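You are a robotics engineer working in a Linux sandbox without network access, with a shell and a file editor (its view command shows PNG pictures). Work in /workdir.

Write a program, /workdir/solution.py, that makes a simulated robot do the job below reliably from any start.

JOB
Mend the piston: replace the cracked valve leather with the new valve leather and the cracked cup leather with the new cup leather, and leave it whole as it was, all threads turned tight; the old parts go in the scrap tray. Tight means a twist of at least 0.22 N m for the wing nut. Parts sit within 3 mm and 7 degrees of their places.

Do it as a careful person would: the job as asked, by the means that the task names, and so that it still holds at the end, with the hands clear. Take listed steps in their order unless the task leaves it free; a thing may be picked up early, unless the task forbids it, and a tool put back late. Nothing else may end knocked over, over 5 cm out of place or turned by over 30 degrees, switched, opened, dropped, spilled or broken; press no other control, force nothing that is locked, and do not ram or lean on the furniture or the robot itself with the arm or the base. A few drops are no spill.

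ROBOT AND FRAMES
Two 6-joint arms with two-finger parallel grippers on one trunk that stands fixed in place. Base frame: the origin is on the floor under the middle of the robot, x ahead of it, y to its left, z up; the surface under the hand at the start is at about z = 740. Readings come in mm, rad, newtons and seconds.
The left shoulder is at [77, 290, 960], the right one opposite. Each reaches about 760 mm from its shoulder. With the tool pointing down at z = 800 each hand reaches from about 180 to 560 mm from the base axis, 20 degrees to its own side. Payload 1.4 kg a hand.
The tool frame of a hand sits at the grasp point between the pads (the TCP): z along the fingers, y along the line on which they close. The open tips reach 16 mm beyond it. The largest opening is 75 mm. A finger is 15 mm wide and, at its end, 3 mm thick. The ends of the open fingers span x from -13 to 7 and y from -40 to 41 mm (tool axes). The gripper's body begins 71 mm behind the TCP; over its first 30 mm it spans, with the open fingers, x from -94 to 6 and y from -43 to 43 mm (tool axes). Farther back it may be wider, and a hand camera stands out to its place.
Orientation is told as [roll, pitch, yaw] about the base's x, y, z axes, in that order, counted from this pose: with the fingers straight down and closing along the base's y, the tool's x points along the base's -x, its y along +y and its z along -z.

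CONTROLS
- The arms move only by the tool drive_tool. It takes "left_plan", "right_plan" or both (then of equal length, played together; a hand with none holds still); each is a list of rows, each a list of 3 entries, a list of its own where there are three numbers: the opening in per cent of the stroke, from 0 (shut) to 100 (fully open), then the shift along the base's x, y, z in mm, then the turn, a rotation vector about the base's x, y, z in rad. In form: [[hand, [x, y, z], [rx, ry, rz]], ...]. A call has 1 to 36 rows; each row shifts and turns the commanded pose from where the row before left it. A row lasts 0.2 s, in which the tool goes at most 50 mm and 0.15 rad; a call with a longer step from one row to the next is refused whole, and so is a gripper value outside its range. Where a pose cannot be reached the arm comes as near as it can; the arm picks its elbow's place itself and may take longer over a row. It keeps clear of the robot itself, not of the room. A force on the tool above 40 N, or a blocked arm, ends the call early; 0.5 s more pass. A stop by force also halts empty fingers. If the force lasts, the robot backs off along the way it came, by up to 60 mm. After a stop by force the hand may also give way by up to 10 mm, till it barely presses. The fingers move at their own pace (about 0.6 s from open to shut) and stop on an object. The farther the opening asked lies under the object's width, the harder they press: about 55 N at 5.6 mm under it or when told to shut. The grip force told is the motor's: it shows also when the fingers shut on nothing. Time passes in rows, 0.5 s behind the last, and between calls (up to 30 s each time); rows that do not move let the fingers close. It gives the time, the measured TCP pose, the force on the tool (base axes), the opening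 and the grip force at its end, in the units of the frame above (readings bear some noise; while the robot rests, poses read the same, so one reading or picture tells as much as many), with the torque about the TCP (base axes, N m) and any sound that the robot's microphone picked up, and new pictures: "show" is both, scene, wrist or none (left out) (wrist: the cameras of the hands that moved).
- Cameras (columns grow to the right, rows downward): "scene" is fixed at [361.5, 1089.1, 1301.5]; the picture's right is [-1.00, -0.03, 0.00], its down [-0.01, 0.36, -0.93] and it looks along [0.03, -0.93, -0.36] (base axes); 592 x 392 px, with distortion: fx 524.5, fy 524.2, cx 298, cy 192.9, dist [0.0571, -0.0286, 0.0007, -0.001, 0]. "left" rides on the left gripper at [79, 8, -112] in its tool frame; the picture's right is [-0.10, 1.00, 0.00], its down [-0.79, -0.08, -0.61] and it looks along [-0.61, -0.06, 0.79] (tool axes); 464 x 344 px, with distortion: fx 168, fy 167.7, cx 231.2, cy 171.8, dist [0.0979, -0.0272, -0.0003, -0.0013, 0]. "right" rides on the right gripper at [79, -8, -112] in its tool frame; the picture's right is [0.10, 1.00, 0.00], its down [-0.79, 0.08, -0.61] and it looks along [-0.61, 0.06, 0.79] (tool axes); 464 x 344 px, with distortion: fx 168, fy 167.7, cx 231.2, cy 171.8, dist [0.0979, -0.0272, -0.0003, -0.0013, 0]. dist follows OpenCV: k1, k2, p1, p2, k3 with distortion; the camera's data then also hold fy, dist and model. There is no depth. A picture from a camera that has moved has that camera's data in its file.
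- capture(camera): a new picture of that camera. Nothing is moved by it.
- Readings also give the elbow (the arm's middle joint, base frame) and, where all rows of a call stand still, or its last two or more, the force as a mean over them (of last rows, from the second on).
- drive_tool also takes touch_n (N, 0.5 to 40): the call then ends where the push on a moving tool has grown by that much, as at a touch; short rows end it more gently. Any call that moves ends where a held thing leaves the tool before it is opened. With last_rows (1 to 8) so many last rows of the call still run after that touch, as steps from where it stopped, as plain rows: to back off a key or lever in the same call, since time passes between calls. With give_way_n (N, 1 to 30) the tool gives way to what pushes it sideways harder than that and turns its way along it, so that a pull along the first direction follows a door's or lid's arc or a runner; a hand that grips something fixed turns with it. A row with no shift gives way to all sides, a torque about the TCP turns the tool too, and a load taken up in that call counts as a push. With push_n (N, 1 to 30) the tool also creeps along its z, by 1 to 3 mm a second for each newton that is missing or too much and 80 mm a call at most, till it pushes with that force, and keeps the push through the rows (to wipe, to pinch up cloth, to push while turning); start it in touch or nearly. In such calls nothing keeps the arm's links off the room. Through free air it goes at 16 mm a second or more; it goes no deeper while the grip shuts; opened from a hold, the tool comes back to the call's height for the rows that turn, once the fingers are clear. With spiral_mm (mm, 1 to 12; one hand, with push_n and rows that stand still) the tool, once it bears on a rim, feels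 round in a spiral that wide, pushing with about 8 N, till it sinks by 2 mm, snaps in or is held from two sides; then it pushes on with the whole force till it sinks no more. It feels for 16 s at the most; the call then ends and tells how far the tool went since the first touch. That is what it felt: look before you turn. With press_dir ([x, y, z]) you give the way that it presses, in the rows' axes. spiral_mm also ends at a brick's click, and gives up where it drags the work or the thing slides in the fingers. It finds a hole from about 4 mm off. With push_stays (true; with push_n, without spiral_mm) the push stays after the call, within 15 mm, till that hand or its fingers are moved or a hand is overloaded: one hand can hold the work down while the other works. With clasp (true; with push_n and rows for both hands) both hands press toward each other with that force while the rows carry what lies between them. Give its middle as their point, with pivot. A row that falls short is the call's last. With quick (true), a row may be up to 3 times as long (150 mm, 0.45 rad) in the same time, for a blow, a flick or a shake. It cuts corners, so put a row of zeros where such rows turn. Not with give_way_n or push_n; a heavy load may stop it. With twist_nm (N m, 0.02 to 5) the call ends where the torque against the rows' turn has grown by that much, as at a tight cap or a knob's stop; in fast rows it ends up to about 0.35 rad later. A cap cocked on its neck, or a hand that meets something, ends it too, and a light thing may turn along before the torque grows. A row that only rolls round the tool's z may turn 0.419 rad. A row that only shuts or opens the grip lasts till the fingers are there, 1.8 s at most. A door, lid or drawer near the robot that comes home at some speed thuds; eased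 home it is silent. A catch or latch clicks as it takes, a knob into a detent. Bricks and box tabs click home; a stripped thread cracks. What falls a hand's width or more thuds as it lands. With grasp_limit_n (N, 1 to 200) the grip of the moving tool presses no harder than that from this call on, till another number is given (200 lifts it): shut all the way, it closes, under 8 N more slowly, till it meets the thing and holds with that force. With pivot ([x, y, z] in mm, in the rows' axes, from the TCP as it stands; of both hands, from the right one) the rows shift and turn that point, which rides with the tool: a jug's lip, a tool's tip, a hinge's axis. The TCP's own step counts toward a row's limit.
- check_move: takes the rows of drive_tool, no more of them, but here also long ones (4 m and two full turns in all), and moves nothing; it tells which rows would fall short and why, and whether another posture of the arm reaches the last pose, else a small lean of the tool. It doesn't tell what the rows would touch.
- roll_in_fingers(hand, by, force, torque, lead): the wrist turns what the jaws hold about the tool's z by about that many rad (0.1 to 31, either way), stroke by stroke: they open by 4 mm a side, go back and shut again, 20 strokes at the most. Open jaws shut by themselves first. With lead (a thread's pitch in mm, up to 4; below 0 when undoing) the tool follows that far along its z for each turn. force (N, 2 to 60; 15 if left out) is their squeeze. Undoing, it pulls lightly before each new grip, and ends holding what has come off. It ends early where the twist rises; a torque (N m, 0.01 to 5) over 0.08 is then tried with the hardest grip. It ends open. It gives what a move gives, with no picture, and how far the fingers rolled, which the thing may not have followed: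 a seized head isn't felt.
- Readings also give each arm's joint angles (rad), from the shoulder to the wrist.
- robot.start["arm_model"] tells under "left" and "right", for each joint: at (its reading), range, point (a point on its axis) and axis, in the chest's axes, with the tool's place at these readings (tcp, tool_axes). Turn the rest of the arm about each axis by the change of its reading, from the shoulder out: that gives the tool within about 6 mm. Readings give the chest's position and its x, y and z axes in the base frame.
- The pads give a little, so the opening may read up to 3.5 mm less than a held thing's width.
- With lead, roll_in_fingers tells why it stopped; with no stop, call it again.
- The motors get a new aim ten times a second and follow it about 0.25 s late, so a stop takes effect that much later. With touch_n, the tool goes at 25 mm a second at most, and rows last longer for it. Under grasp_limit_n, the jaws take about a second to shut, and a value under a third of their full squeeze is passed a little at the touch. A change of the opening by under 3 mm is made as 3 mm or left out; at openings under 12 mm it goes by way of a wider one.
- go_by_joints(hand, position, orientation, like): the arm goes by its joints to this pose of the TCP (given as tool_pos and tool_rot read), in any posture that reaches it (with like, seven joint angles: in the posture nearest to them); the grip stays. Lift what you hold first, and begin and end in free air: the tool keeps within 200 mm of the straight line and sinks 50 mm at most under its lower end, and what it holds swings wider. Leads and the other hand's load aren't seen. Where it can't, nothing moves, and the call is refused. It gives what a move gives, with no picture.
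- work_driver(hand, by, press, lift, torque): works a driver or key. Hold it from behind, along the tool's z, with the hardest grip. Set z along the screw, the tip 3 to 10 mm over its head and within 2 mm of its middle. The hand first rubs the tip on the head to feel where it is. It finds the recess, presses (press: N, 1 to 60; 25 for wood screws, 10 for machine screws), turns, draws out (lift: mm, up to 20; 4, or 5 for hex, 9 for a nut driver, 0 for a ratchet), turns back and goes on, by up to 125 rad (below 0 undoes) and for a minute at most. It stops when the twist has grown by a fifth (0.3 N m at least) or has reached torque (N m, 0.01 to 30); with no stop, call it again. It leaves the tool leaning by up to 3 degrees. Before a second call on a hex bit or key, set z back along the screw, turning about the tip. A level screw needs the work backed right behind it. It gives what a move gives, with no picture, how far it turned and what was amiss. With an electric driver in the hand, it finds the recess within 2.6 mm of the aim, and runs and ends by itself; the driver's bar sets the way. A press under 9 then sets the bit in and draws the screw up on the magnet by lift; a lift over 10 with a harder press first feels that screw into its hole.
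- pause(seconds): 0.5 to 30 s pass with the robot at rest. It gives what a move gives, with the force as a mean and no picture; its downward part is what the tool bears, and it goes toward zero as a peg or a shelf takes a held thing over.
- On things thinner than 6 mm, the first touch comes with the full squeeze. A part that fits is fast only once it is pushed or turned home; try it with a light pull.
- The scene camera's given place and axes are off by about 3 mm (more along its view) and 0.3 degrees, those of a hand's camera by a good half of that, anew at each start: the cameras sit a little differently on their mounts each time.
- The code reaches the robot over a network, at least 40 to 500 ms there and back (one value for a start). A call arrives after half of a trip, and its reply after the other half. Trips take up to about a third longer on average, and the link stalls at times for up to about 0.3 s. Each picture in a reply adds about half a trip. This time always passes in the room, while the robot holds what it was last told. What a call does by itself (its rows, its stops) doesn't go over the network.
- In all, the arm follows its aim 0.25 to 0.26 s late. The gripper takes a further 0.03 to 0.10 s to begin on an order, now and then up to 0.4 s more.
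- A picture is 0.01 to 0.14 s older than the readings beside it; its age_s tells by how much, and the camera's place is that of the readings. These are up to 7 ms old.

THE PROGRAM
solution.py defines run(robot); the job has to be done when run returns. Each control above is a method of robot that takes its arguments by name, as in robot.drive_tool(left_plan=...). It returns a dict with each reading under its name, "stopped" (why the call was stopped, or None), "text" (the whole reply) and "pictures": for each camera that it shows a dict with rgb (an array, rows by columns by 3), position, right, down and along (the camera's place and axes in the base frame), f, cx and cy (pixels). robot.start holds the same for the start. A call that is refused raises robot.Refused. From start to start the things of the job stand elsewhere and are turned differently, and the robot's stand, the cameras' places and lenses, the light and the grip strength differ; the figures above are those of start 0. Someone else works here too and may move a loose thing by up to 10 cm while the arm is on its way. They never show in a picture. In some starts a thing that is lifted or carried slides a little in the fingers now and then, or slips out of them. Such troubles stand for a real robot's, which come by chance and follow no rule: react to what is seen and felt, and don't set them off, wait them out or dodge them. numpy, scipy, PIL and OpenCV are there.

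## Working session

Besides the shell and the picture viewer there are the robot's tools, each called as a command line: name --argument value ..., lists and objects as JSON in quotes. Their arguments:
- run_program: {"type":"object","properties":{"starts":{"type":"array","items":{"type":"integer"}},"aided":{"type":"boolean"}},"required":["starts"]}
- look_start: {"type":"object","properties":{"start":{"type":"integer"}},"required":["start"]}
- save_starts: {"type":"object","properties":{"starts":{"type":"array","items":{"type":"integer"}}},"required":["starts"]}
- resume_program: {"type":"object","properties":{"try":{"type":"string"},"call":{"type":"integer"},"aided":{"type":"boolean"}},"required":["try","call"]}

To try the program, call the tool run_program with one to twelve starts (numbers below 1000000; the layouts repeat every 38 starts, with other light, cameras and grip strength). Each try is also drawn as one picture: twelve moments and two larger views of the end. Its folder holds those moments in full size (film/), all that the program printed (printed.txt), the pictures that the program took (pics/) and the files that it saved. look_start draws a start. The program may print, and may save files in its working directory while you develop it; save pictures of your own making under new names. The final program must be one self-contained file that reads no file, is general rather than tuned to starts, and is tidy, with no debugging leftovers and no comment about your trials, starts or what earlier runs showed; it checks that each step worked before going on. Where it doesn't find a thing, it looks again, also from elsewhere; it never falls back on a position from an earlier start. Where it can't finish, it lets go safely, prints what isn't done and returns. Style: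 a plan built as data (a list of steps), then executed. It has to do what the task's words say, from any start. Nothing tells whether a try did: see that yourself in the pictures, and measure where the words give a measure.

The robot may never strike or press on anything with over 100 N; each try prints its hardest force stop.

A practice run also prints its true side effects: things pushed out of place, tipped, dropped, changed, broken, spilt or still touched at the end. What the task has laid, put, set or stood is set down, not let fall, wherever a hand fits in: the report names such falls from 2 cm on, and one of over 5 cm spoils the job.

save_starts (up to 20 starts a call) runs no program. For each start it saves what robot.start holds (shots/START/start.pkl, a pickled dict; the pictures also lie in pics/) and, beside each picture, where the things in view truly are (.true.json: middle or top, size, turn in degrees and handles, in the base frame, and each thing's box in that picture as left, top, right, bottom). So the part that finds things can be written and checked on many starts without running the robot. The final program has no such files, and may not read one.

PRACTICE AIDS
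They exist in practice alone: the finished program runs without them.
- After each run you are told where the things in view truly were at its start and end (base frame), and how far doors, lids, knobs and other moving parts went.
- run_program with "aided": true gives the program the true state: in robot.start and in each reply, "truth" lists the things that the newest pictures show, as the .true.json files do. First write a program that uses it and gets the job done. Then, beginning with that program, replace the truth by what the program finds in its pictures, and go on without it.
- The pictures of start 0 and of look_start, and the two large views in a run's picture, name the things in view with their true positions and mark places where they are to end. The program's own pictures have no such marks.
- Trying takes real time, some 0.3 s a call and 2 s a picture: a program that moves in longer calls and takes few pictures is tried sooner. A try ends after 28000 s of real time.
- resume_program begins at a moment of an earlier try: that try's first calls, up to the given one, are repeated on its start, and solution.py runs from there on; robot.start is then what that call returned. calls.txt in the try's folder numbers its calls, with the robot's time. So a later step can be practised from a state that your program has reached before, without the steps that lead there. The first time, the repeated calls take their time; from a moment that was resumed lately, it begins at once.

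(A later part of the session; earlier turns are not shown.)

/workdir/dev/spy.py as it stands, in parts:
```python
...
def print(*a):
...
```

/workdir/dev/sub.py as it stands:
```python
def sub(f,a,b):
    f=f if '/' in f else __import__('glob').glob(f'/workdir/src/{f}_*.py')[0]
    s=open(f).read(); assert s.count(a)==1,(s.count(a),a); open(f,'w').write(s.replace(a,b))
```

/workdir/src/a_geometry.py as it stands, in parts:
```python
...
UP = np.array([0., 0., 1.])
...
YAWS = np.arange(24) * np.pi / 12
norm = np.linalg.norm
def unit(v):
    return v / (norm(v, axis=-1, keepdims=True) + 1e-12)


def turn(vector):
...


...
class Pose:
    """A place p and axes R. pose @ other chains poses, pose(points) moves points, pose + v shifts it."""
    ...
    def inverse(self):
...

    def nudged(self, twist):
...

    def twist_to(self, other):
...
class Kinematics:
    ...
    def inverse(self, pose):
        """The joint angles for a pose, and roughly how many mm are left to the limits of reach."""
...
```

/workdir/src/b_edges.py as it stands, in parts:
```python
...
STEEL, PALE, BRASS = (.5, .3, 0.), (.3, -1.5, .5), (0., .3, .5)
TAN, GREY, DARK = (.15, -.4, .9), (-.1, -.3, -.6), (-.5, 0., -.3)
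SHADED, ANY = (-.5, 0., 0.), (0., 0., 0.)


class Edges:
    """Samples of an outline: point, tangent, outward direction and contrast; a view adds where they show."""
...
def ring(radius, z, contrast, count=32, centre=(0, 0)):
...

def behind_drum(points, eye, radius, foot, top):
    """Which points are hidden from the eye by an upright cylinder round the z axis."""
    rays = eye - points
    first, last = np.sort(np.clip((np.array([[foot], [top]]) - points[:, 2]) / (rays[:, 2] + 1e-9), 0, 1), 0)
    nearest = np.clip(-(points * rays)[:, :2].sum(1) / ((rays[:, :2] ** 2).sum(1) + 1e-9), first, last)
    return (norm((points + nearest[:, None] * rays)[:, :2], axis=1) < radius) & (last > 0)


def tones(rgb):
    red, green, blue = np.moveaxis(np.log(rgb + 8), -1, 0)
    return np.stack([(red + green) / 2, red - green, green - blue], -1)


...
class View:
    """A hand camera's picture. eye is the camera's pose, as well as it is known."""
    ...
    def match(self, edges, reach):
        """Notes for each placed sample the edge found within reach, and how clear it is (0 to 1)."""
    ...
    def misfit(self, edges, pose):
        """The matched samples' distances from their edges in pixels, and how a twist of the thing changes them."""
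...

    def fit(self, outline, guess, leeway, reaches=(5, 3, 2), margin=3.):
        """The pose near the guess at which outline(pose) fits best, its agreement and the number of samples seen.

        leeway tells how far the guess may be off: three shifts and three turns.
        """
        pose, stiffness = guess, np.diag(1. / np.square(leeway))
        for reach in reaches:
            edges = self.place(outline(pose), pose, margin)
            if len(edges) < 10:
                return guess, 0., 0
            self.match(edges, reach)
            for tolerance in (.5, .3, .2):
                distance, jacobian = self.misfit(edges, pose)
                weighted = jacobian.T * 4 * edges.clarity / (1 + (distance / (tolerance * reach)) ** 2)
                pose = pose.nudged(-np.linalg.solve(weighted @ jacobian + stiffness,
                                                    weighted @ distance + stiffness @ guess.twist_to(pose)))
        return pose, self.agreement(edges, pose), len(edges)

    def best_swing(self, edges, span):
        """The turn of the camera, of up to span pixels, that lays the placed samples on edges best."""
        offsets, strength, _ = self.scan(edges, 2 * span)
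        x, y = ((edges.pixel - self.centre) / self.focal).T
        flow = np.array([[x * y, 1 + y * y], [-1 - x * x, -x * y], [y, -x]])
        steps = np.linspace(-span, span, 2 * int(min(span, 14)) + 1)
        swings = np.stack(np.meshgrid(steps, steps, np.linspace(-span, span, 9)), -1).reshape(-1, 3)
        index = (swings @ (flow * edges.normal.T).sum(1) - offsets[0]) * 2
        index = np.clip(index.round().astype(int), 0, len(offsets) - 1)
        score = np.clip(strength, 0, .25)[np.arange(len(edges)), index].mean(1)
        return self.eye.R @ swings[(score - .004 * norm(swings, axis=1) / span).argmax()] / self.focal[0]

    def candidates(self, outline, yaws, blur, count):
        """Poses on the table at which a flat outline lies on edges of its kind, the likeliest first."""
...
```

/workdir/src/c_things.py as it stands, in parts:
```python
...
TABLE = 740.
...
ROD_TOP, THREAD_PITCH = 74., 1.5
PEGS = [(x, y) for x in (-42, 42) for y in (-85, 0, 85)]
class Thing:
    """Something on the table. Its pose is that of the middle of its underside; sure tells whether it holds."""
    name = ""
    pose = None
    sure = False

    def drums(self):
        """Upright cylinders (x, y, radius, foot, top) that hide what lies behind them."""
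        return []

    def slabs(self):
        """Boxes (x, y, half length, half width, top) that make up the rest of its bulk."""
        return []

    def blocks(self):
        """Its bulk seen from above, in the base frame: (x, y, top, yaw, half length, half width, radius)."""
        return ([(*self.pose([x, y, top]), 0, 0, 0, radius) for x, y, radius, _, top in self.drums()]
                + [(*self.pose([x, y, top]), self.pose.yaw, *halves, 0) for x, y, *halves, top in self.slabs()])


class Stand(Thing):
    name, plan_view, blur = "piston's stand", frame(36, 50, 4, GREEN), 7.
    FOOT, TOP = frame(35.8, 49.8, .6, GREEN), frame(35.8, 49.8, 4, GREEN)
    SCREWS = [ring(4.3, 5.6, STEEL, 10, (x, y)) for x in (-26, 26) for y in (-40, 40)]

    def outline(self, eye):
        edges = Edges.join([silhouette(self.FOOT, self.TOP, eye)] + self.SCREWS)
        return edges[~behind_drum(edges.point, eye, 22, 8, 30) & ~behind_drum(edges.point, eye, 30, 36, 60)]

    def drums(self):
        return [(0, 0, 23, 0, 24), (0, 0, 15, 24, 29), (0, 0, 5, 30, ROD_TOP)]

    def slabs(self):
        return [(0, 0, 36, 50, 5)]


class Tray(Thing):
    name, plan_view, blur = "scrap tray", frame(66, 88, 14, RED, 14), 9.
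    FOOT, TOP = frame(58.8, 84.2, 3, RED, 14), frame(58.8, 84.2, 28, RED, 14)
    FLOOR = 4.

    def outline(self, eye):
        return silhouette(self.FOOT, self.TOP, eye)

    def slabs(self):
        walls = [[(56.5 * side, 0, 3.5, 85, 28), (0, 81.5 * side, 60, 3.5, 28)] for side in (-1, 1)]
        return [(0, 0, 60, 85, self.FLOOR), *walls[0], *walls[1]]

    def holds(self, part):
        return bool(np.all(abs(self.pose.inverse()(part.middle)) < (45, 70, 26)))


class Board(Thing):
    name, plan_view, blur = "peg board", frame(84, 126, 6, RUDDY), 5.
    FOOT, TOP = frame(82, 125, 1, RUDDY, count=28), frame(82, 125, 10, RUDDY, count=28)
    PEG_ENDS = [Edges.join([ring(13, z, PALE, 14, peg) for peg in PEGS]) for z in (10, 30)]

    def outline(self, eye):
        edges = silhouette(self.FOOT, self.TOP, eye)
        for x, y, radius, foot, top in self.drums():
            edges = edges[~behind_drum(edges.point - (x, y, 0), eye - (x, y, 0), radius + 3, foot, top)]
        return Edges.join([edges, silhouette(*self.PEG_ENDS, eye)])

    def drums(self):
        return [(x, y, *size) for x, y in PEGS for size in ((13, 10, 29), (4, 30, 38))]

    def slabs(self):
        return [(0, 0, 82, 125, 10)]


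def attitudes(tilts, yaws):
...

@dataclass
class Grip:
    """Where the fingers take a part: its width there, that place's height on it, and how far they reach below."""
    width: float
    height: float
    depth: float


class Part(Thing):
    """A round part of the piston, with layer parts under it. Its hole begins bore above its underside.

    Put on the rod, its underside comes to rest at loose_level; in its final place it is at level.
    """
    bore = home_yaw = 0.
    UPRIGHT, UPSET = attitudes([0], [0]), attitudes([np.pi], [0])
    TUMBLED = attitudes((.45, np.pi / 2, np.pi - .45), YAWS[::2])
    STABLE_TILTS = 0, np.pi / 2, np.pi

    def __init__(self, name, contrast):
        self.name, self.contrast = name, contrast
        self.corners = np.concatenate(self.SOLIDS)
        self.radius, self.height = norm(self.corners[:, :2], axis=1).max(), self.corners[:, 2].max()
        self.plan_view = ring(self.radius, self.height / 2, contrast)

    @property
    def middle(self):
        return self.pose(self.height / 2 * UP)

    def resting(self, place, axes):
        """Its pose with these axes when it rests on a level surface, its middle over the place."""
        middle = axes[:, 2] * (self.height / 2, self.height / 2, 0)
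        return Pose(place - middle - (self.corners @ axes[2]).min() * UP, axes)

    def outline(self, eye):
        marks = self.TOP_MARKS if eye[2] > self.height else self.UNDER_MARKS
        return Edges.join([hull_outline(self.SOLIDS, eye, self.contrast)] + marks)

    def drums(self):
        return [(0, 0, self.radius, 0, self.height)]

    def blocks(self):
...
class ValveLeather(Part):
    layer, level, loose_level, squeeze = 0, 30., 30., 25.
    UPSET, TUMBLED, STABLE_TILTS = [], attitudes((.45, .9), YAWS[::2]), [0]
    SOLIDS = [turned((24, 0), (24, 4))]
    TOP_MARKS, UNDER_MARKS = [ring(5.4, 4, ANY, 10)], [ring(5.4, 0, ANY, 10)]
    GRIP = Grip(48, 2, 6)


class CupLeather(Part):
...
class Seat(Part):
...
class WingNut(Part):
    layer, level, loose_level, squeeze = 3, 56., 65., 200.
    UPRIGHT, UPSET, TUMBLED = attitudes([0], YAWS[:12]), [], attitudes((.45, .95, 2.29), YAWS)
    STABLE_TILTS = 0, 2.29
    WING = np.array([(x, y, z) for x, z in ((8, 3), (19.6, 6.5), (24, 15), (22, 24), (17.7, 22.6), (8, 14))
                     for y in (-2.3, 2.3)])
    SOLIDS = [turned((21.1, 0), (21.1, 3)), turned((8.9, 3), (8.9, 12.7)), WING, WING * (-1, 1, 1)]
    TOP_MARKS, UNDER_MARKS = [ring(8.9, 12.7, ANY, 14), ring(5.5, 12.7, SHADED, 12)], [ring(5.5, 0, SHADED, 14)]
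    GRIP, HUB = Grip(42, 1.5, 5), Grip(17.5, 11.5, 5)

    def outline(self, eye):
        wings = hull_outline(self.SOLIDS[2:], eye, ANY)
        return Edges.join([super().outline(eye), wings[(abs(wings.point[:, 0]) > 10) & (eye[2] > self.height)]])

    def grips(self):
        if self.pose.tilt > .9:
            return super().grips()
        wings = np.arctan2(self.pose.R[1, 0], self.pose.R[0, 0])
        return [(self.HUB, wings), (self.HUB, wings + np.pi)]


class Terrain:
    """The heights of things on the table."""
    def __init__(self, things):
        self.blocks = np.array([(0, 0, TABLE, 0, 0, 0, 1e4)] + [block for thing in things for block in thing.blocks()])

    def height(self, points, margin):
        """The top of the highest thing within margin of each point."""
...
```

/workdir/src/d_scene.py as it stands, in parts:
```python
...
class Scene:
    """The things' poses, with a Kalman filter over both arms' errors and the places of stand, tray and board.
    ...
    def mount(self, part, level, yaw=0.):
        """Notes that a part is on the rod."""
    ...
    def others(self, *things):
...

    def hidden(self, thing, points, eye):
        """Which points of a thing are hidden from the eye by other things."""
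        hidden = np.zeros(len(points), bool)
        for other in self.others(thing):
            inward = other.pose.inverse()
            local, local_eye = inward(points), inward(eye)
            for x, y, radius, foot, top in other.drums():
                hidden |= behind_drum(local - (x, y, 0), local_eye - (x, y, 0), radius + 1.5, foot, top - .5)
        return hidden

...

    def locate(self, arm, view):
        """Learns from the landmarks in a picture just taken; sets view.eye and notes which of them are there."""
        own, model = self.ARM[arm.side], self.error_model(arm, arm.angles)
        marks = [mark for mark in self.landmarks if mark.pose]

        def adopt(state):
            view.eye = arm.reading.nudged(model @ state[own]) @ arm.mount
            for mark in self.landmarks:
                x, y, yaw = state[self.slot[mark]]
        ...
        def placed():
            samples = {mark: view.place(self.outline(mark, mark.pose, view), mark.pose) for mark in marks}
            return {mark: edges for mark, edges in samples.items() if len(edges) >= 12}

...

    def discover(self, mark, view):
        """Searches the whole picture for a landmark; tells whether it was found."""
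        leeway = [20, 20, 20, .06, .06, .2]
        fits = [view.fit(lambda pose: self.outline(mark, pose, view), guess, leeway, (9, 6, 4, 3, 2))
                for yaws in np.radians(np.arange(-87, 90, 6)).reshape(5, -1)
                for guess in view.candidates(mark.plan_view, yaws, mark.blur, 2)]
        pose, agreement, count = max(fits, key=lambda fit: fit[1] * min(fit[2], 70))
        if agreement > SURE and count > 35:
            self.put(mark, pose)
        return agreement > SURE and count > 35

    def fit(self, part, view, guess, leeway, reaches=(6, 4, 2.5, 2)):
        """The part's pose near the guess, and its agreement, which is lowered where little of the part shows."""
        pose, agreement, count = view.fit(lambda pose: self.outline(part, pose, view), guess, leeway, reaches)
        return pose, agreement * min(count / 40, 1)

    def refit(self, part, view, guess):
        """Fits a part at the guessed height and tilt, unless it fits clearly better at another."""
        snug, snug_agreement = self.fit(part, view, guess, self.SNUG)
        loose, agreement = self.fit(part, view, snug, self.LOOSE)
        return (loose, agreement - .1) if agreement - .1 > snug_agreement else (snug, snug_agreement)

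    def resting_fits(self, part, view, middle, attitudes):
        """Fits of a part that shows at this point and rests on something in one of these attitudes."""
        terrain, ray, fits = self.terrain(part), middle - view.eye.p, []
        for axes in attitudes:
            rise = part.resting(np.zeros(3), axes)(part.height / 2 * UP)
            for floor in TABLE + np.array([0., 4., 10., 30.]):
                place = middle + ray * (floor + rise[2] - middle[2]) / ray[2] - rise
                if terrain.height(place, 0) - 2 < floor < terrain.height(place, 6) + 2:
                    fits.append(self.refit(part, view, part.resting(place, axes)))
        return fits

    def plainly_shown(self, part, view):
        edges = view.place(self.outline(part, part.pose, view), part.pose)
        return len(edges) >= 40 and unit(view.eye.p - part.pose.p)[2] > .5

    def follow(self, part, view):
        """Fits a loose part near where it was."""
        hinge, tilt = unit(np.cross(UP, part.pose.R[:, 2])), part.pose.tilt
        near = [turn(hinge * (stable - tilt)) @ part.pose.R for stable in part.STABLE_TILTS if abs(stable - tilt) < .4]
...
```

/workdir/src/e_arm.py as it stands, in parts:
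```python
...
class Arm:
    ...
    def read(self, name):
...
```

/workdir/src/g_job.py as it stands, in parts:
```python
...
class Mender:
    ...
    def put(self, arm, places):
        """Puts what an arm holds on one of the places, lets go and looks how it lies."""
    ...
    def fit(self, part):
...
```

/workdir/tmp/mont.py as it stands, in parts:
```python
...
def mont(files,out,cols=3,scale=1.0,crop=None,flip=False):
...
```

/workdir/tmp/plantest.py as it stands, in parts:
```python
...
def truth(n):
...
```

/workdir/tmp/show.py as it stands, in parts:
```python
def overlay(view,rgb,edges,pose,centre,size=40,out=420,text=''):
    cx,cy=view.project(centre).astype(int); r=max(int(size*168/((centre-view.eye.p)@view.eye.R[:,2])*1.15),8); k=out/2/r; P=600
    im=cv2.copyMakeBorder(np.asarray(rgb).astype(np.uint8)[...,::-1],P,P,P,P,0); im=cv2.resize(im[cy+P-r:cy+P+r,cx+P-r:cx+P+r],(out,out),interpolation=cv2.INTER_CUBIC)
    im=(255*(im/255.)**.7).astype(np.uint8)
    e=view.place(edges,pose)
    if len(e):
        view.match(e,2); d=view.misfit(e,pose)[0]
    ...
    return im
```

```bash
cd /workdir && cat > tmp/lib.py <<'EOF'
import os; os.environ['OMP_NUM_THREADS']='1'
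import pickle,sys,time,glob
for f in sorted(glob.glob('/workdir/src/[a-z]_*.py')): exec(open(f).read())
exec(open('/workdir/tmp/show.py').read()); sys.path.insert(0,'/workdir/tmp'); from mont import mont
np.set_printoptions(precision=2,suppress=True,linewidth=200); cv2.setNumThreads(1)
SH={'nut':'wing nut','seat':'valve seat','ocup':'cracked cup leather','oval':'cracked valve leather','ncup':'new cup leather','nval':'new valve leather'}
@cache
def views(run): return {v['n']:v for v in pickle.load(open(f'/workdir/tmp/views_{run}.pkl','rb'))}
def load(run,n):
    v=views(run)[n]
    P=dict(nut=WingNut('wing nut',BRASS),seat=Seat('valve seat',BRASS),ocup=CupLeather('cracked cup leather',GREY),oval=ValveLeather('cracked valve leather',GREY),ncup=CupLeather('new cup leather',TAN),nval=ValveLeather('new valve leather',TAN))
    sc=Scene(list(P.values()))
    for m,p in zip(sc.landmarks,v['marks']): m.pose=p and Pose(*p); m.sure=True
    view=View(v['pic'],Pose(*v['mount']),v['width']); view.eye=Pose(*v['eye']); view.raw=v['pic']['rgb']; view.n=n; view.v=v
    off=np.r_[v['stand'][:2]-v['origin'][0],0]
    for p in P.values():
        t=v['truth'].get(p.name); p.truth=t
        if t:
            R=turn(np.radians(t['yaw'])*UP)@turn([np.radians(t['tilt']),0,0]); p.true=t['centre']+off
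            p.pose=Pose(p.true-R[:,2]*p.height/2,R); p.sure=True
            if v['parts'][p.name][2]: sc.on_rod[p]=sc.stand.pose.inverse()@p.pose
            if v['held']==p.name: sc.in_hand=p
    return sc,P,view
EOF
cat > tmp/t1.py <<'EOF'
exec(open('/workdir/tmp/lib.py').read())
ims=[]
for run,n,k in [('0',188,'seat'),('4',233,'seat'),('0',240,'seat'),('4',283,'seat'),('4',286,'seat'),('0',206,'seat'),('0',217,'seat'),('4',306,'seat'),('0',57,'nval'),('0',298,'nval'),('4',196,'nval'),('0',57,'ncup'),('4',14,'ncup'),('4',16,'ncup'),('4',18,'ncup')]:
    sc,P,view=load('014_start'+run,n); p=P[k]
    pose,ag=sc.fit(p,view,p.pose,sc.SNUG) if p.truth['tilt']%180<3 else (p.pose,0)
    e=sc.outline(p,pose,view)
    ims.append(overlay(view,view.raw,e if ag else e[:0],pose,p.middle,out=360,text=f'{run}/{n} {k} {ag:.2f} T{p.truth["tilt"]}'))
mont(ims,'tmp/m.png',5,1)
EOF
python3 tmp/t1.py
```

```text
(no output)
```

View /workdir/tmp/m.png

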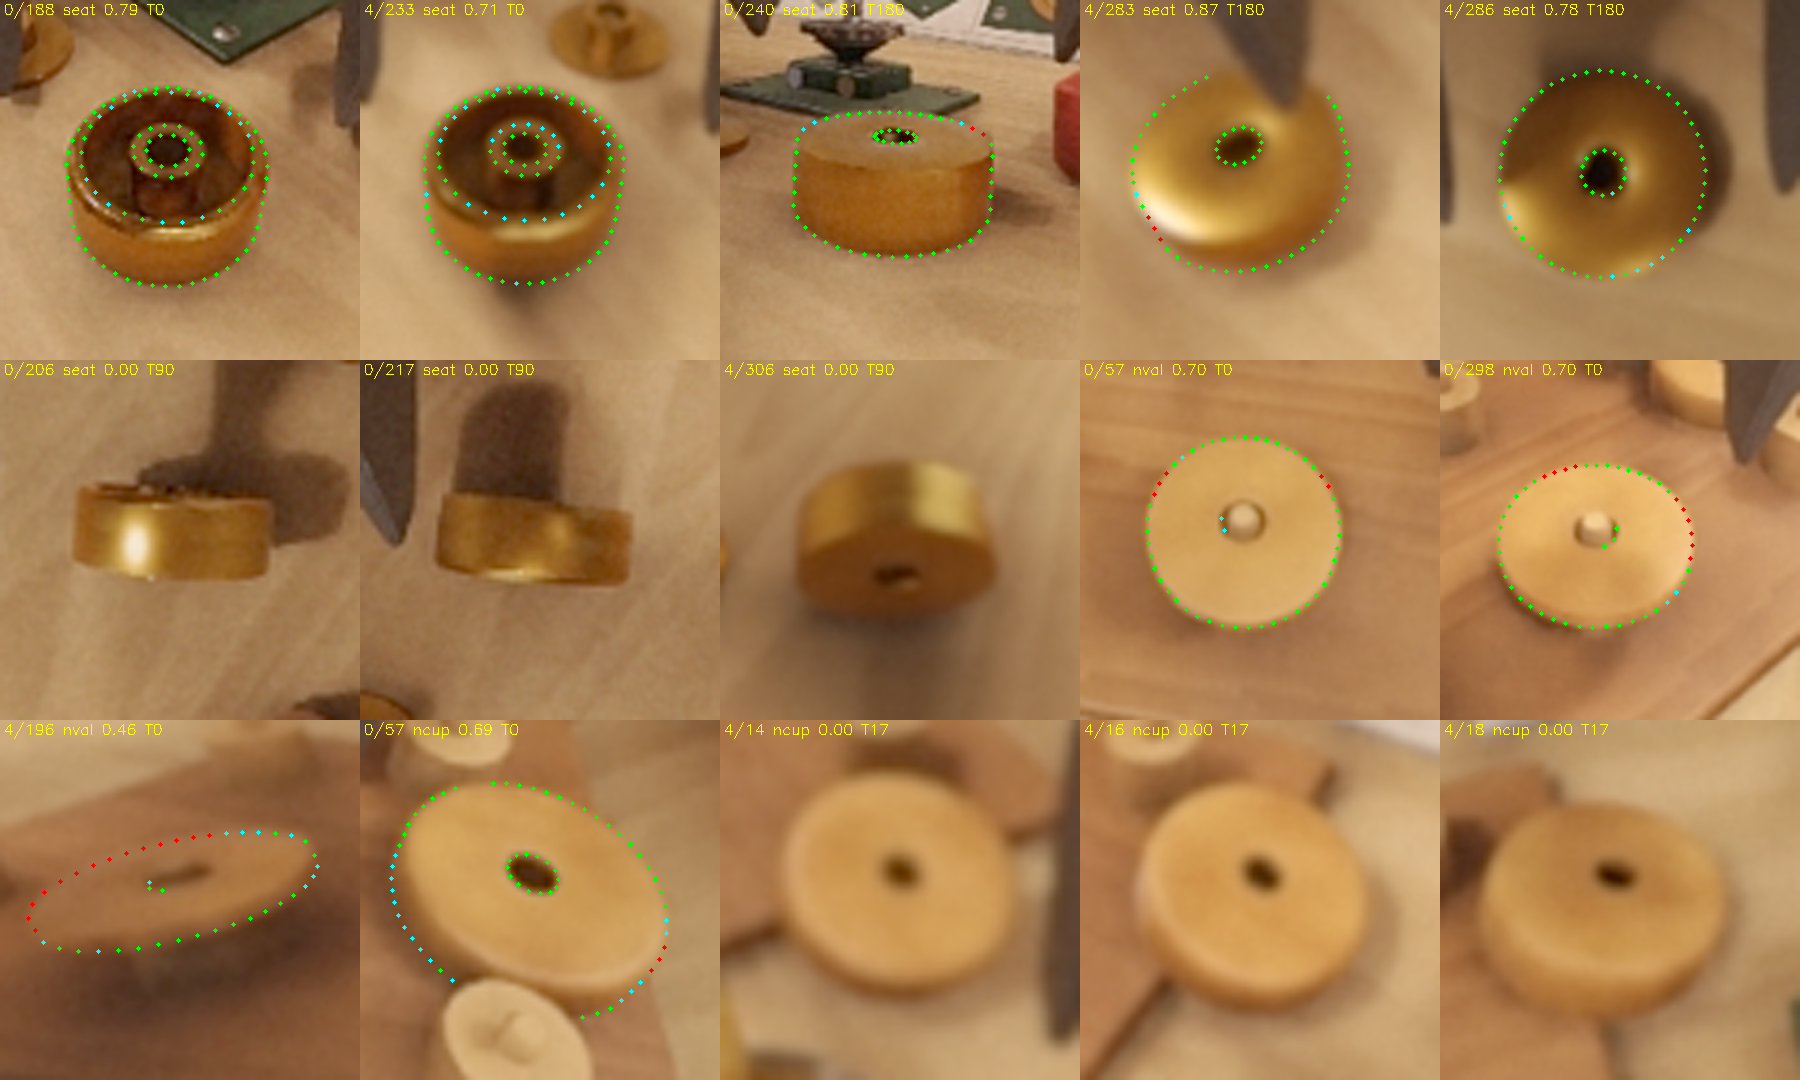

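```bash
cd /workdir && cp -r src src_v1 && cat > /tmp/edit6.py <<'EOF'
import sys; sys.path.insert(0,'/workdir/dev')
from sub import sub
def cut(f,a,b,new):
    import glob; f=glob.glob(f'/workdir/src/{f}_*.py')[0]; s=open(f).read(); i=s.index(a); j=s.index(b,i) if b else len(s); open(f,'w').write(s[:i]+new+s[j:])
cut('b','def behind_drum','def tones','''def behind_drums(points, eye, drums):
    """Which points are hidden from the eye by upright cylinders (x, y, radius, foot, top)."""
    x, y, radius, foot, top = np.reshape(drums, (-1, 5)).T[..., None]
    rays = eye - points
    first, last = np.sort(np.clip((np.array([foot, top]) - points[:, 2]) / (rays[:, 2] + 1e-9), 0, 1), 0)
    offset, heading = points[:, 0] - x + 1j * (points[:, 1] - y), rays[:, 0] + 1j * rays[:, 1] + 1e-9
    nearest = np.clip(-(offset / heading).real, first, last)
    return ((abs(offset + nearest * heading) < radius) & (last > 0)).any(0)


''')
cut('b','    def fit(self, outline','    def best_swing','')
s=open('/workdir/src/b_edges.py').read().rstrip('\n')+'''


@dataclass
class Fit:
    """A fitted pose, and for each picture that shows it the agreement and the number of samples."""
    pose: Pose
    shown: dict

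    @property
    def count(self):
        return sum(count for _, count in self.shown.values())

    @property
    def agreement(self):
        return sum(agreement * count for agreement, count in self.shown.values()) / max(self.count, 40)

    @property
    def evidence(self):
        """How many more samples lie on edges than would by chance."""
        return (self.agreement - SEEN) * max(self.count, 40)


def fit_outline(views, outline, guess, leeway, reaches=(6, 4, 2.5, 2), margin=3.):
    """Finds the pose near the guess at which outline(pose, eye) fits the pictures best.

    leeway tells how far the guess may be off: three shifts and three turns.
    """
    pose, stiffness = guess, np.diag(1. / np.square(leeway))
    for reach in reaches:
        seen = {view: view.place(outline(pose, view.eye.p), pose, margin) for view in views}
        seen = {view: view.match(edges, reach) for view, edges in seen.items() if len(edges) >= 10}
        if not seen:
            break
        clarity = np.concatenate([edges.clarity for edges in seen.values()])
        for tolerance in (.5, .25):
            distance, jacobian = map(np.concatenate, zip(*(view.misfit(edges, pose) for view, edges in seen.items())))
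            weighted = jacobian.T * 4 * clarity / (1 + (distance / (tolerance * reach)) ** 2)
            pose = pose.nudged(-np.linalg.solve(weighted @ jacobian + stiffness,
                                                weighted @ distance + stiffness @ guess.twist_to(pose)))
    return Fit(pose, {view: (view.agreement(edges, pose), len(edges)) for view, edges in seen.items()})


def best(fits, count=None):
    """The fit with the most evidence, or a list of so many."""
    ranked = sorted(fits, key=lambda fit: -fit.evidence)
    return ranked[:count] if count else next(iter(ranked), Fit(None, {}))
'''
open('/workdir/src/b_edges.py','w').write(s)
sub('b','''SHADED, ANY = (-.5, 0., 0.), (0., 0., 0.)
''','''SHADED, ANY = (-.5, 0., 0.), (0., 0., 0.)
# The share of an outline that lies on edges where a known thing is still there, and where a thing is newly found.
SEEN, SURE = .3, .45
''')
sub('c','''edges[~behind_drum(edges.point, eye, 22, 8, 30) & ~behind_drum(edges.point, eye, 30, 36, 60)]''','''edges[~behind_drums(edges.point, eye, [(0, 0, 22, 8, 30), (0, 0, 30, 36, 60)])]''')
sub('c','''        for x, y, radius, foot, top in self.drums():
            edges = edges[~behind_drum(edges.point - (x, y, 0), eye - (x, y, 0), radius + 3, foot, top)]
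''','''        edges = edges[~behind_drums(edges.point, eye, np.add(self.drums(), (0, 0, 3, 0, 0)))]
''')
sub('c','''    def drums(self):
        return [(0, 0, self.radius, 0, self.height)]

    def blocks(self):
        return [(*self.middle[:2], self.pose(self.corners)[:, 2].max(), 0, 0, 0, self.radius)]
''','''    def cylinders(self):
        heights = self.pose(self.corners)[:, 2]
        return [(*self.middle[:2], self.radius, heights.min(), heights.max())]
''')
cut('c','    def drums(self):\n        """Upright','class Stand','''    def cylinders(self):
        """Its round pieces in the base frame: (x, y, radius, foot, top)."""
        return [(*self.pose([x, y, 0])[:2], radius, TABLE + foot, TABLE + top) for x, y, radius, foot, top in self.DRUMS]

    def blocks(self):
        """Its bulk seen from above, in the base frame: (x, y, top, yaw, half length, half width, radius)."""
        return ([(x, y, top, 0, 0, 0, radius) for x, y, radius, _, top in self.cylinders()]
                + [(*self.pose([x, y, top]), self.pose.yaw, *halves, 0) for x, y, *halves, top in self.SLABS])


''')
sub('c','''    """Something on the table. Its pose is that of the middle of its underside; sure tells whether it holds."""
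    name = ""
''','''    """Something on the table. Its pose is that of the middle of its underside; sure tells whether it holds.

    Its bulk is made of DRUMS (x, y, radius, foot, top) and SLABS (x, y, half length, half width, top).
    """
    DRUMS = SLABS = ()
''')
sub('c','''
    def drums(self):
        return [(0, 0, 23, 0, 24), (0, 0, 15, 24, 29), (0, 0, 5, 30, ROD_TOP)]

    def slabs(self):
        return [(0, 0, 36, 50, 5)]
''','')
sub('c','''    SCREWS =''','''    DRUMS, SLABS = [(0, 0, 23, 0, 24), (0, 0, 15, 24, 29), (0, 0, 5, 30, ROD_TOP)], [(0, 0, 36, 50, 5)]
    SCREWS =''')
sub('c','''    def slabs(self):
        walls = [[(56.5 * side, 0, 3.5, 85, 28), (0, 81.5 * side, 60, 3.5, 28)] for side in (-1, 1)]
        return [(0, 0, 60, 85, self.FLOOR), *walls[0], *walls[1]]

''','')
sub('c','''    FLOOR = 4.
''','''    FLOOR = 4.
    SLABS = [(0, 0, 60, 85, FLOOR), (56.5, 0, 3.5, 85, 28), (-56.5, 0, 3.5, 85, 28),
             (0, 81.5, 60, 3.5, 28), (0, -81.5, 60, 3.5, 28)]
''')
sub('c','''
    def drums(self):
        return [(x, y, *size) for x, y in PEGS for size in ((13, 10, 29), (4, 30, 38))]

    def slabs(self):
        return [(0, 0, 82, 125, 10)]
''','')
sub('c','''    PEG_ENDS =''','''    DRUMS, SLABS = [(x, y, *size) for x, y in PEGS for size in ((13, 10, 29), (4, 30, 38))], [(0, 0, 82, 125, 10)]
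    PEG_ENDS =''')
sub('c','self.drums()','self.DRUMS')
sub('c','''for block in thing.blocks()])
''','''for block in thing.blocks()])
        self.screens = np.reshape([drum for thing in things for drum in thing.cylinders()], (-1, 5)) + (0, 0, 1.5, 0, -.5)
''')
cut('d','    def hidden','    def locate','''    def outline(self, thing):
        """A function of a thing's pose and an eye's place that gives its edges, less those that others hide."""
        screens = Terrain([] if thing is self.in_hand else self.others(thing)).screens

        def visible(pose, eye):
            edges = thing.outline(pose.inverse()(eye))
            return edges[~behind_drums(pose(edges.point), eye, screens)]

        return visible

''')
sub('d','self.outline(mark, mark.pose, view), mark.pose)','self.outline(mark)(mark.pose, view.eye.p), mark.pose)')
cut('d','    def discover',None,'''    def discover(self, mark, view):
        """Searches the whole picture for a landmark; tells whether it was found."""
        fit = best(fit_outline([view], self.outline(mark), guess, [20, 20, 20, .06, .06, .2], (9, 6, 4, 3, 2))
                   for yaws in np.radians(np.arange(-87, 90, 6)).reshape(5, -1)
                   for guess in view.candidates(mark.plan_view, yaws, mark.blur, 2))
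        if fit.agreement > SURE:
            self.put(mark, fit.pose)
        return fit.agreement > SURE

    def review(self, view):
        """Checks the loose parts that the picture should show, and notes the exact places of the near ones."""
        for part in self.parts:
            if part.sure and part not in (*self.on_rod, self.in_hand) and unit(view.eye.p - part.pose.p)[2] > .25:
                fit = fit_outline([view], self.outline(part), part.pose, self.SNUG)
                if fit.count >= 40 and norm(view.eye.p - part.pose.p) < 230:
                    view.agreements[part] = fit.agreement
                    part.sure = fit.agreement > SEEN
                    part.pose = fit.pose if part.sure else part.pose

    def fit_on_rod(self, part, views, level, attitudes):
        return best(fit_outline(views, self.outline(part), self.stand.pose @ Pose(level * UP, axes), self.THREADED)
                    for axes in attitudes)

    def seek(self, part, views):
        """Searches pictures taken from several sides for a part, lying in any way or sitting on the rod."""
        outline, terrain = self.outline(part), self.terrain(part)
        taken = [other.middle for other in self.others(part, *self.landmarks) if other.sure]

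        def guesses(view, middle, attitudes):
            ray = middle - view.eye.p
            for axes in attitudes:
                rise = part.resting(np.zeros(3), axes)(part.height / 2 * UP)
                for floor in TABLE + np.array([0., 4., 10., 30.]):
                    place = middle + ray * (floor + rise[2] - middle[2]) / ray[2] - rise
                    leaning = 12 * (.1 < abs(axes[2, 2]) < .99)
                    if terrain.height(place, 0) - 2 - leaning < floor < terrain.height(place, 6) + 2:
                        yield fit_outline([view], outline, part.resting(place, axes), self.SNUG, (6, 3))

        def settled(fit):
            loose = fit_outline(views, outline, fit.pose, self.LOOSE, (7, 5, 3, 2))
            fits = [fit_outline(views, outline, pose, self.SNUG, (3, 2)) for pose in part.settled(loose.pose, terrain)]
            return next((fit for fit in best(fits, 1) if fit.agreement > loose.agreement - .07), loose)

        def winner(fits):
            return best(fit for fit in fits if all(norm(fit.pose(part.height / 2 * UP) - at) > 12 for at in taken))

        sightings = [(view, pose.p + part.height / 2 * UP) for view in views
                     for pose in view.candidates(part.plan_view, [0.], 5., 4)]
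        fits = [settled(fit) for sighting in sightings for fit in best(guesses(*sighting, part.UPRIGHT), 2)]
        if winner(fits).agreement < .6 or winner(fits).pose.tilt > .1:
            fits += [settled(fit) for sighting in sightings for fit in best(guesses(*sighting, part.TUMBLED), 3)]
        fit = winner(fits)
        if fit.pose and part.SIDED:
            fit = best([fit, settled(Fit(fit.pose @ Pose(part.height * UP, turn([np.pi, 0, 0])), {}))])
        if self.stand.pose and len(self.on_rod) == part.layer:
            threaded = self.fit_on_rod(part, views, part.loose_level, part.UPRIGHT)
            if threaded.agreement > max(fit.agreement - .2, .35):
                self.mount(part, threaded.pose.p[2] - TABLE, threaded.pose.yaw - self.stand.pose.yaw)
                return threaded
        witnesses = [view for view, (agreement, count) in fit.shown.items() if agreement > SEEN and count >= 30]
        if fit.agreement > SURE and witnesses:
            part.pose = fit.pose
            part.sure = len(witnesses) > 1 and min(norm(view.eye.p - fit.pose.p) for view in witnesses) < 280
        return fit
''')
sub('c','''    UPRIGHT, UPSET = attitudes([0], [0]), attitudes([np.pi], [0])
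    TUMBLED = attitudes((.45, np.pi / 2, np.pi - .45), YAWS[::2])
    STABLE_TILTS = 0, np.pi / 2, np.pi
''','''    UPRIGHT, TUMBLED = attitudes([0], [0]), attitudes([np.pi], [0]) + attitudes((.6, np.pi / 2), YAWS[::2])
    SIDED, STABLE_TILTS = True, (0, np.pi / 2, np.pi)
''')
sub('c','''    UPSET, TUMBLED, STABLE_TILTS = [], attitudes((.45, .9), YAWS[::2]), [0]
''','''    TUMBLED, SIDED, STABLE_TILTS = attitudes([.7], YAWS[::2]), False, [0]
''')
sub('c','''    UPRIGHT, UPSET, TUMBLED = attitudes([0], YAWS[:12]), [], attitudes((.45, .95, 2.29), YAWS)
''','''    UPRIGHT, TUMBLED = attitudes([0], YAWS[:12]), attitudes((.9, 2.29), YAWS)
''')
sub('c','''    def outline(self, eye):
        marks =''','''    def settled(self, pose, terrain):
        """The poses near this one in which it rests on a level surface by itself."""
        hinge, middle = unit(np.cross(UP, pose.R[:, 2])), pose(self.height / 2 * UP)
        return [self.resting(np.r_[middle[:2], terrain.height(middle, 0)], turn(hinge * (tilt - pose.tilt)) @ pose.R)
                for tilt in self.STABLE_TILTS if abs(tilt - pose.tilt) < .3]

    def outline(self, eye):
        marks =''')
sub('c','''    DRUMS, SLABS = [(x, y, *size) for x, y in PEGS for size in ((13, 10, 29), (4, 30, 38))]''','''    DRUMS, SLABS = [(x, y, *size) for x, y in PEGS for size in ((13, 10, 30), (4, 31, 38))]''')
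sub('c','''        return [self.resting(np.r_[middle[:2], terrain.height(middle, 0)], turn(hinge * (tilt - pose.tilt)) @ pose.R)
''','''        floor = np.median(terrain.height(middle + ring(9, 0, ANY, 9).point, 0))
        return [self.resting(np.r_[middle[:2], floor], turn(hinge * (tilt - pose.tilt)) @ pose.R)
''')
EOF
python3 /tmp/edit6.py; cat >> dev/sub.py <<'EOF'
def cut(f,a,b,new):
    import glob; f=glob.glob(f'/workdir/src/{f}_*.py')[0]; s=open(f).read(); i=s.index(a); j=s.index(b,i) if b else len(s); open(f,'w').write(s[:i]+new+s[j:])
EOF
cat > tmp/t2.py <<'EOF'
exec(open('/workdir/tmp/lib.py').read())
for run,ns,ks in [('4',(16,18,20),'ncup nval seat nut ocup oval'),('4',(3,5,7),'ncup nval'),('4',(10,12,14),'ncup nval'),('0',(3,5,7),'ncup nval'),('0',(10,12,14),'ncup nval'),('0',(16,18,20),'ncup nval seat nut ocup oval'),('0',(22,24,26),'ncup nval'),('0',(54,57),'ncup nval'),('0',(206,208,217),'seat'),('4',(255,257,259),'seat'),('4',(283,286),'seat'),('4',(233,235),'seat'),('0',(188,190,193),'seat nut'),('22',(3,5,7),'ncup nval'),('22',(10,12,14),'ncup nval')]:
  for k in ks.split():
    L=[load('014_start'+run,n) for n in ns]; sc,P,_=L[-1]; p=P[k]; on=p in sc.on_rod
    if on:
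        p=type(p)(p.name,p.contrast); p.true=P[k].true; p.truth=P[k].truth; sc.parts.append(p)
    p.pose=None; p.sure=False
    t0=time.time(); f=sc.seek(p,[l[2] for l in L])
    print(run,ns,k,'ABSENT' if on else '',p.sure,f'{f.agreement:.2f} ev {f.evidence:.0f}',[(round(a,2),c) for a,c in f.shown.values()],f.pose and f.pose(p.height/2*UP)-p.true,f.pose and f"T{np.degrees(f.pose.tilt):.0f}/{p.truth['tilt']}",f'{time.time()-t0:.1f}s')
EOF
python3 tmp/t2.py
```

```text
4 (16, 18, 20) ncup  True 0.64 ev 73 [(0.68, 72), (0.75, 70), (0.49, 74)] [0.75 1.85 0.63] T19/17 3.8s
4 (16, 18, 20) nval  True 0.48 ev 19 [(0.43, 44), (0.85, 16), (0.4, 42)] [0.95 2.86 0.11] T0/0 2.1sTraceback (most recent call last):
  File "/workdir/tmp/t2.py", line 9, in <module>
    print(run,ns,k,'ABSENT' if on else '',p.sure,f'{f.agreement:.2f} ev {f.evidence:.0f}',[(round(a,2),c) for a,c in f.shown.values()],f.pose and f.pose(p.height/2*UP)-p.true,f.pose and f"T{np.degrees(f.pose.tilt):.0f}/{p.truth['tilt']}",f'{time.time()-t0:.1f}s')
                                                                                                                                                                        ^^^^^^
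AttributeError: 'Seat' object has no attribute 'true'. Did you mean: 'truth'?
```

```bash
cd /workdir && python3 - <<'EOF'
import sys; sys.path.insert(0,'/workdir/dev')
from sub import sub
sub('/workdir/tmp/lib.py',"t=v['truth'].get(p.name); p.truth=t","t=v['truth'].get(p.name) or next((w['truth'][p.name] for w in views(run).values() if p.name in w['truth']),None); p.truth=t")
EOF
python3 tmp/t2.py
```

```text
4 (16, 18, 20) ncup  True 0.64 ev 73 [(0.68, 72), (0.75, 70), (0.49, 74)] [0.75 1.85 0.63] T19/17 3.9s
4 (16, 18, 20) nval  True 0.48 ev 19 [(0.43, 44), (0.85, 16), (0.4, 42)] [0.95 2.86 0.11] T0/0 2.0s
4 (16, 18, 20) seat ABSENT False 0.06 ev -11 [(0.06, 43)] [ 37.39 -40.31 -34.3 ] T0/0 3.5s
4 (16, 18, 20) nut ABSENT False 0.11 ev -9 [(0.11, 45)] [ 36.86 -37.96 -50.87] T11/0 11.6s
4 (16, 18, 20) ocup ABSENT False 0.31 ev 1 [(0.42, 26), (0.26, 62)] [-10.91  27.55 -27.53] T127/0 5.1s
4 (16, 18, 20) oval ABSENT False 0.43 ev 15 [(0.55, 45), (0.46, 22), (0.29, 45)] [156.98 103.53 -27.09] T42/0 3.3s
4 (3, 5, 7) ncup  True 0.63 ev 60 [(0.43, 68), (0.81, 50), (0.71, 62)] [-3.67  0.09  3.44] T20/17 4.4s
4 (3, 5, 7) nval  True 0.53 ev 28 [(0.59, 48), (0.37, 35), (0.58, 41)] [  68.59 -120.78   -2.91] T15/0 2.0s
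4 (10, 12, 14) ncup  False 0.66 ev 67 [(0.62, 50), (0.74, 64), (0.61, 73)] [1.71 3.21 0.25] T20/17 4.1s
4 (10, 12, 14) nval  False 0.45 ev 24 [(0.47, 51), (0.21, 44), (0.62, 59)] [  73.14 -133.9     1.95] T55/0 2.3s
0 (3, 5, 7) ncup  False 0.62 ev 31 [(0.61, 74), (0.65, 24)] [-5.39 -1.97  5.38] T19/0 3.6s
0 (3, 5, 7) nval  False 0.36 ev 9 [(0.4, 52), (0.24, 52), (0.42, 49)] [ 325.1  -298.61   -9.84] T17/0 1.9s
0 (10, 12, 14) ncup  True 0.61 ev 33 [(0.57, 64), (0.74, 30), (0.52, 10)] [-0.33  0.71  0.32] T0/0 0.4s
0 (10, 12, 14) nval  False 0.67 ev 17 [(0.67, 46)] [ 0.3   4.8  -0.01] T0/0 0.6s
0 (16, 18, 20) ncup  False 0.41 ev 4 [(0.44, 37)] [ 54.28 -36.66  21.94] T95/0 3.2s
0 (16, 18, 20) nval  False 0.31 ev 2 [(0.34, 45), (0.31, 45), (0.3, 48)] [ 326.82 -265.65   -8.98] T50/0 2.1s
0 (16, 18, 20) seat ABSENT False 0.25 ev -8 [(0.43, 62), (0.08, 65), (0.27, 58)] [270.66  -5.63 -18.55] T90/0 3.7s
0 (16, 18, 20) nut ABSENT False 0.00 ev -12 [] [-70.66  99.13 -56.  ] T0/0 9.8s
0 (16, 18, 20) ocup ABSENT False 0.40 ev 6 [(0.4, 53)] [ 18.66 -22.26 -26.3 ] T32/0 3.6s
0 (16, 18, 20) oval ABSENT False 0.38 ev 3 [(0.38, 43)] [ 20.54 -32.59  -7.17] T27/0 2.1s
0 (22, 24, 26) ncup  False 0.32 ev 4 [(0.34, 64), (0.4, 62), (0.23, 68)] [ 336.24 -180.43   13.51] T26/0 3.1s
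0 (22, 24, 26) nval  False 0.35 ev 7 [(0.38, 46), (0.33, 45), (0.34, 52)] [ 326.15 -267.3   -11.5 ] T46/0 2.1s
0 (54, 57) ncup  True 0.64 ev 44 [(0.77, 66), (0.51, 63)] [1.12 2.04 0.4 ] T0/0 0.2s
0 (54, 57) nval  True 0.55 ev 24 [(0.37, 43), (0.7, 52)] [3.95 2.48 0.26] T0/0 1.2s
0 (206, 208, 217) seat  True 0.57 ev 58 [(0.49, 98), (0.55, 58), (0.73, 57)] [-0.95  0.93  0.59] T90/90 3.3s
4 (255, 257, 259) seat  True 0.50 ev 52 [(0.37, 98), (0.55, 58), (0.61, 101)] [ 0.51  2.75 -0.85] T90/90 4.2s
4 (283, 286) seat  True 0.82 ev 63 [(0.86, 58), (0.77, 65)] [-0.67  3.8  -0.04] T180/180 2.5s
4 (233, 235) seat  True 0.69 ev 80 [(0.7, 106), (0.68, 101)] [-2.34  3.21  0.54] T0/0 0.4s
0 (188, 190, 193) seat  True 0.71 ev 127 [(0.76, 106), (0.83, 101), (0.55, 99)] [-2.45  0.68  0.99] T2/0 0.7s
0 (188, 190, 193) nut  False 0.67 ev 48 [(0.86, 18), (0.67, 95), (0.48, 17)] [-0.37  1.84  0.38] T0/0 3.1s
22 (3, 5, 7) ncup  False 0.67 ev 32 [(0.72, 69), (0.48, 17)] [-0.84  4.12 -3.99] T172/0 0.6s
22 (3, 5, 7) nval  False 0.51 ev 22 [(0.52, 54), (0.5, 48)] [0.47 1.52 0.08] T0/0 2.2s
22 (10, 12, 14) ncup  False 0.73 ev 40 [(0.8, 71), (0.51, 21)] [0.46 3.46 0.2 ] T0/0 0.6s
22 (10, 12, 14) nval  False 0.50 ev 28 [(0.5, 45), (0.54, 47), (0.47, 43)] [1.57 2.54 0.01] T0/0 2.4s
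```

```bash
cd /workdir && cat > tmp/t3.py <<'EOF'
exec(open('/workdir/tmp/lib.py').read())
ims=[]
for run,n in [('4',43),('4',5),('4',207),('0',57),('0',157),('22',3)]:
    sc,P,view=load('014_start'+run,n); p=sc.board
    e=sc.outline(p)(p.pose,view.eye.p); ed=view.match(view.place(e,p.pose),2)
    ims.append(overlay(view,view.raw,e,p.pose,p.pose.p,size=150,out=600,text=f'{run}/{n} {view.agreement(ed,p.pose):.2f}'))
mont(ims,'tmp/m.png',3,1)
EOF
python3 tmp/t3.py
```

```text
Traceback (most recent call last):
  File "/workdir/tmp/t3.py", line 6, in <module>
    ims.append(overlay(view,view.raw,e,p.pose,p.pose.p,size=150,out=600,text=f'{run}/{n} {view.agreement(ed,p.pose):.2f}'))
               ~~~~~~~^^^^^^^^^^^^^^^^^^^^^^^^^^^^^^^^^^^^^^^^^^^^^^^^^^^^^^^^^^^^^^^^^^^^^^^^^^^^^^^^^^^^^^^^^^^^^^^^^^^^
  File "<string>", line 3, in overlay
cv2.error: OpenCV(4.12.0) /io/opencv/modules/imgproc/src/resize.cpp:4208: error: (-215:Assertion failed) !ssize.empty() in function 'resize'
```

View /workdir/tmp/m.png

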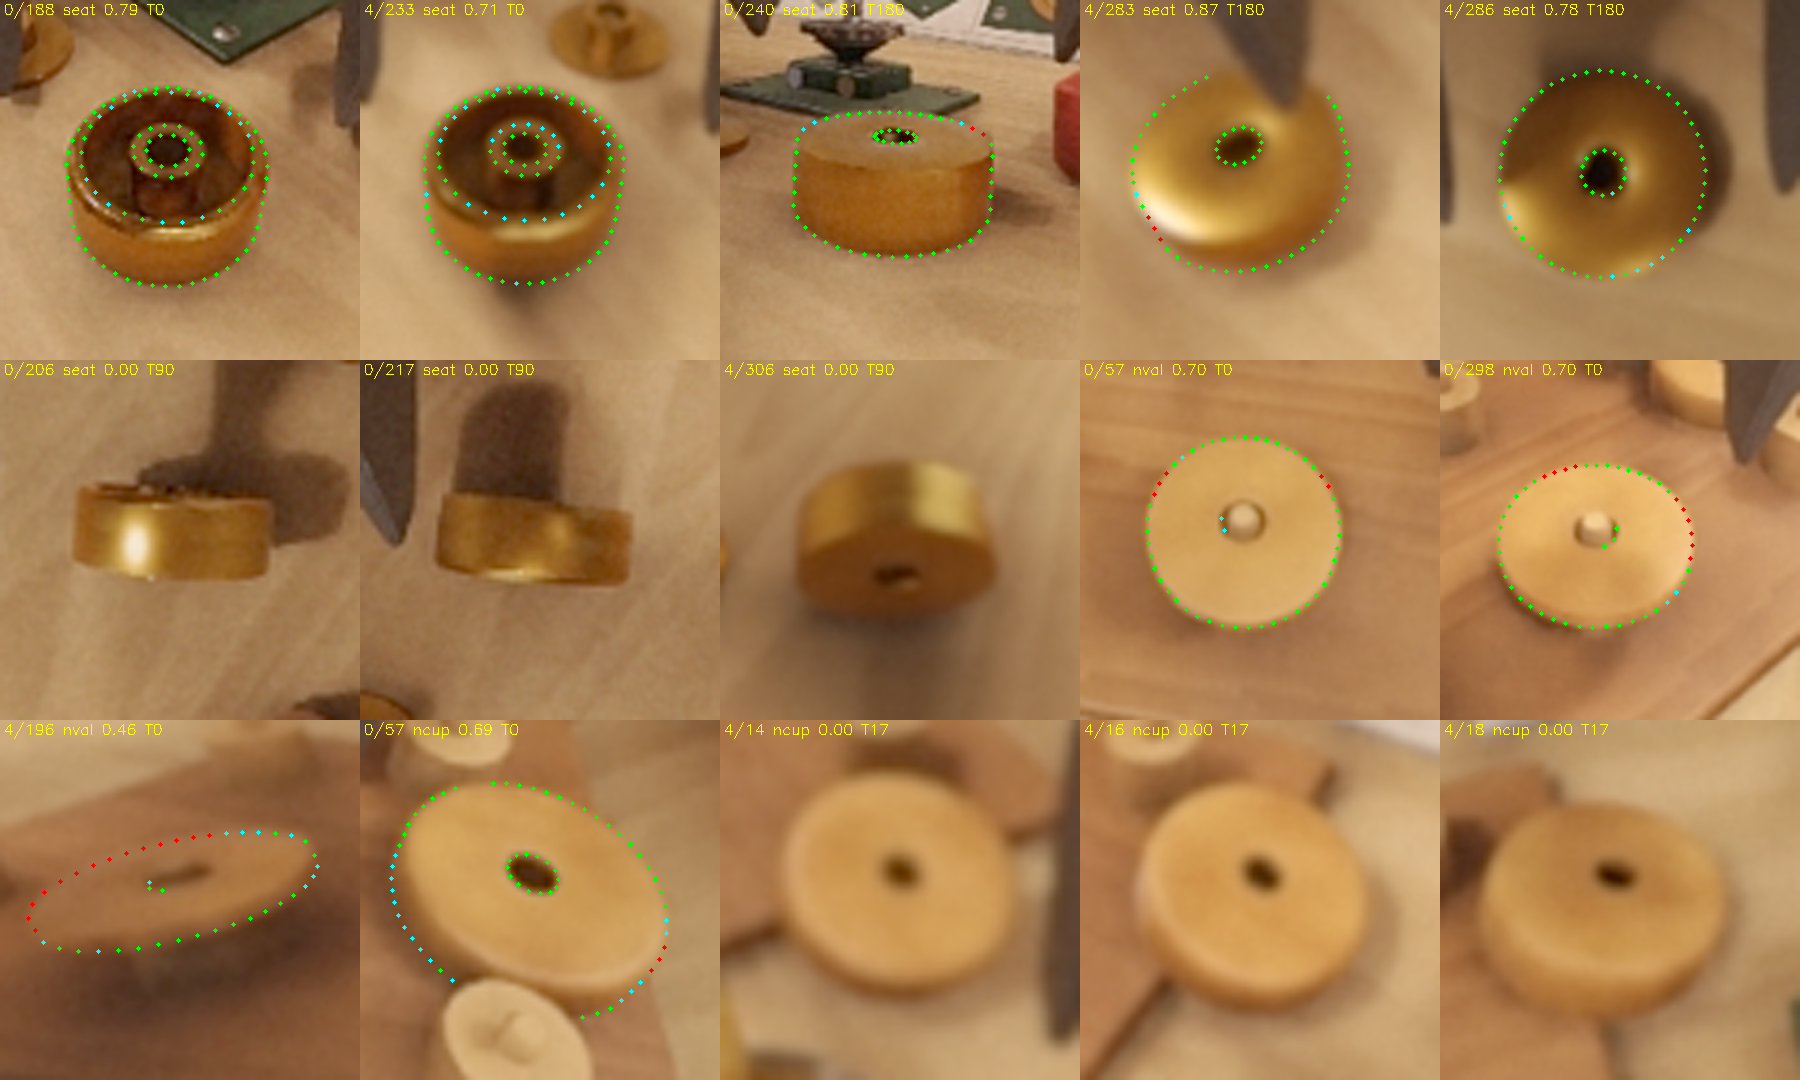

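```bash
cd /workdir && sed -i 's/; k=out\/2\/r; P=600/; r=min(r,170); cx=int(np.clip(cx,min(r,100),464-min(r,100))) if size>100 else cx; cy=int(np.clip(cy,50,300)); k=out\/2\/r; P=600/' tmp/show.py && python3 tmp/t3.py && python3 -c "
import cv2; im=cv2.imread('/workdir/tmp/m.png'); cv2.imwrite('/workdir/tmp/m.png',cv2.resize(im,None,fx=.85,fy=.85,interpolation=cv2.INTER_AREA))"
```

```text
(no output)
```

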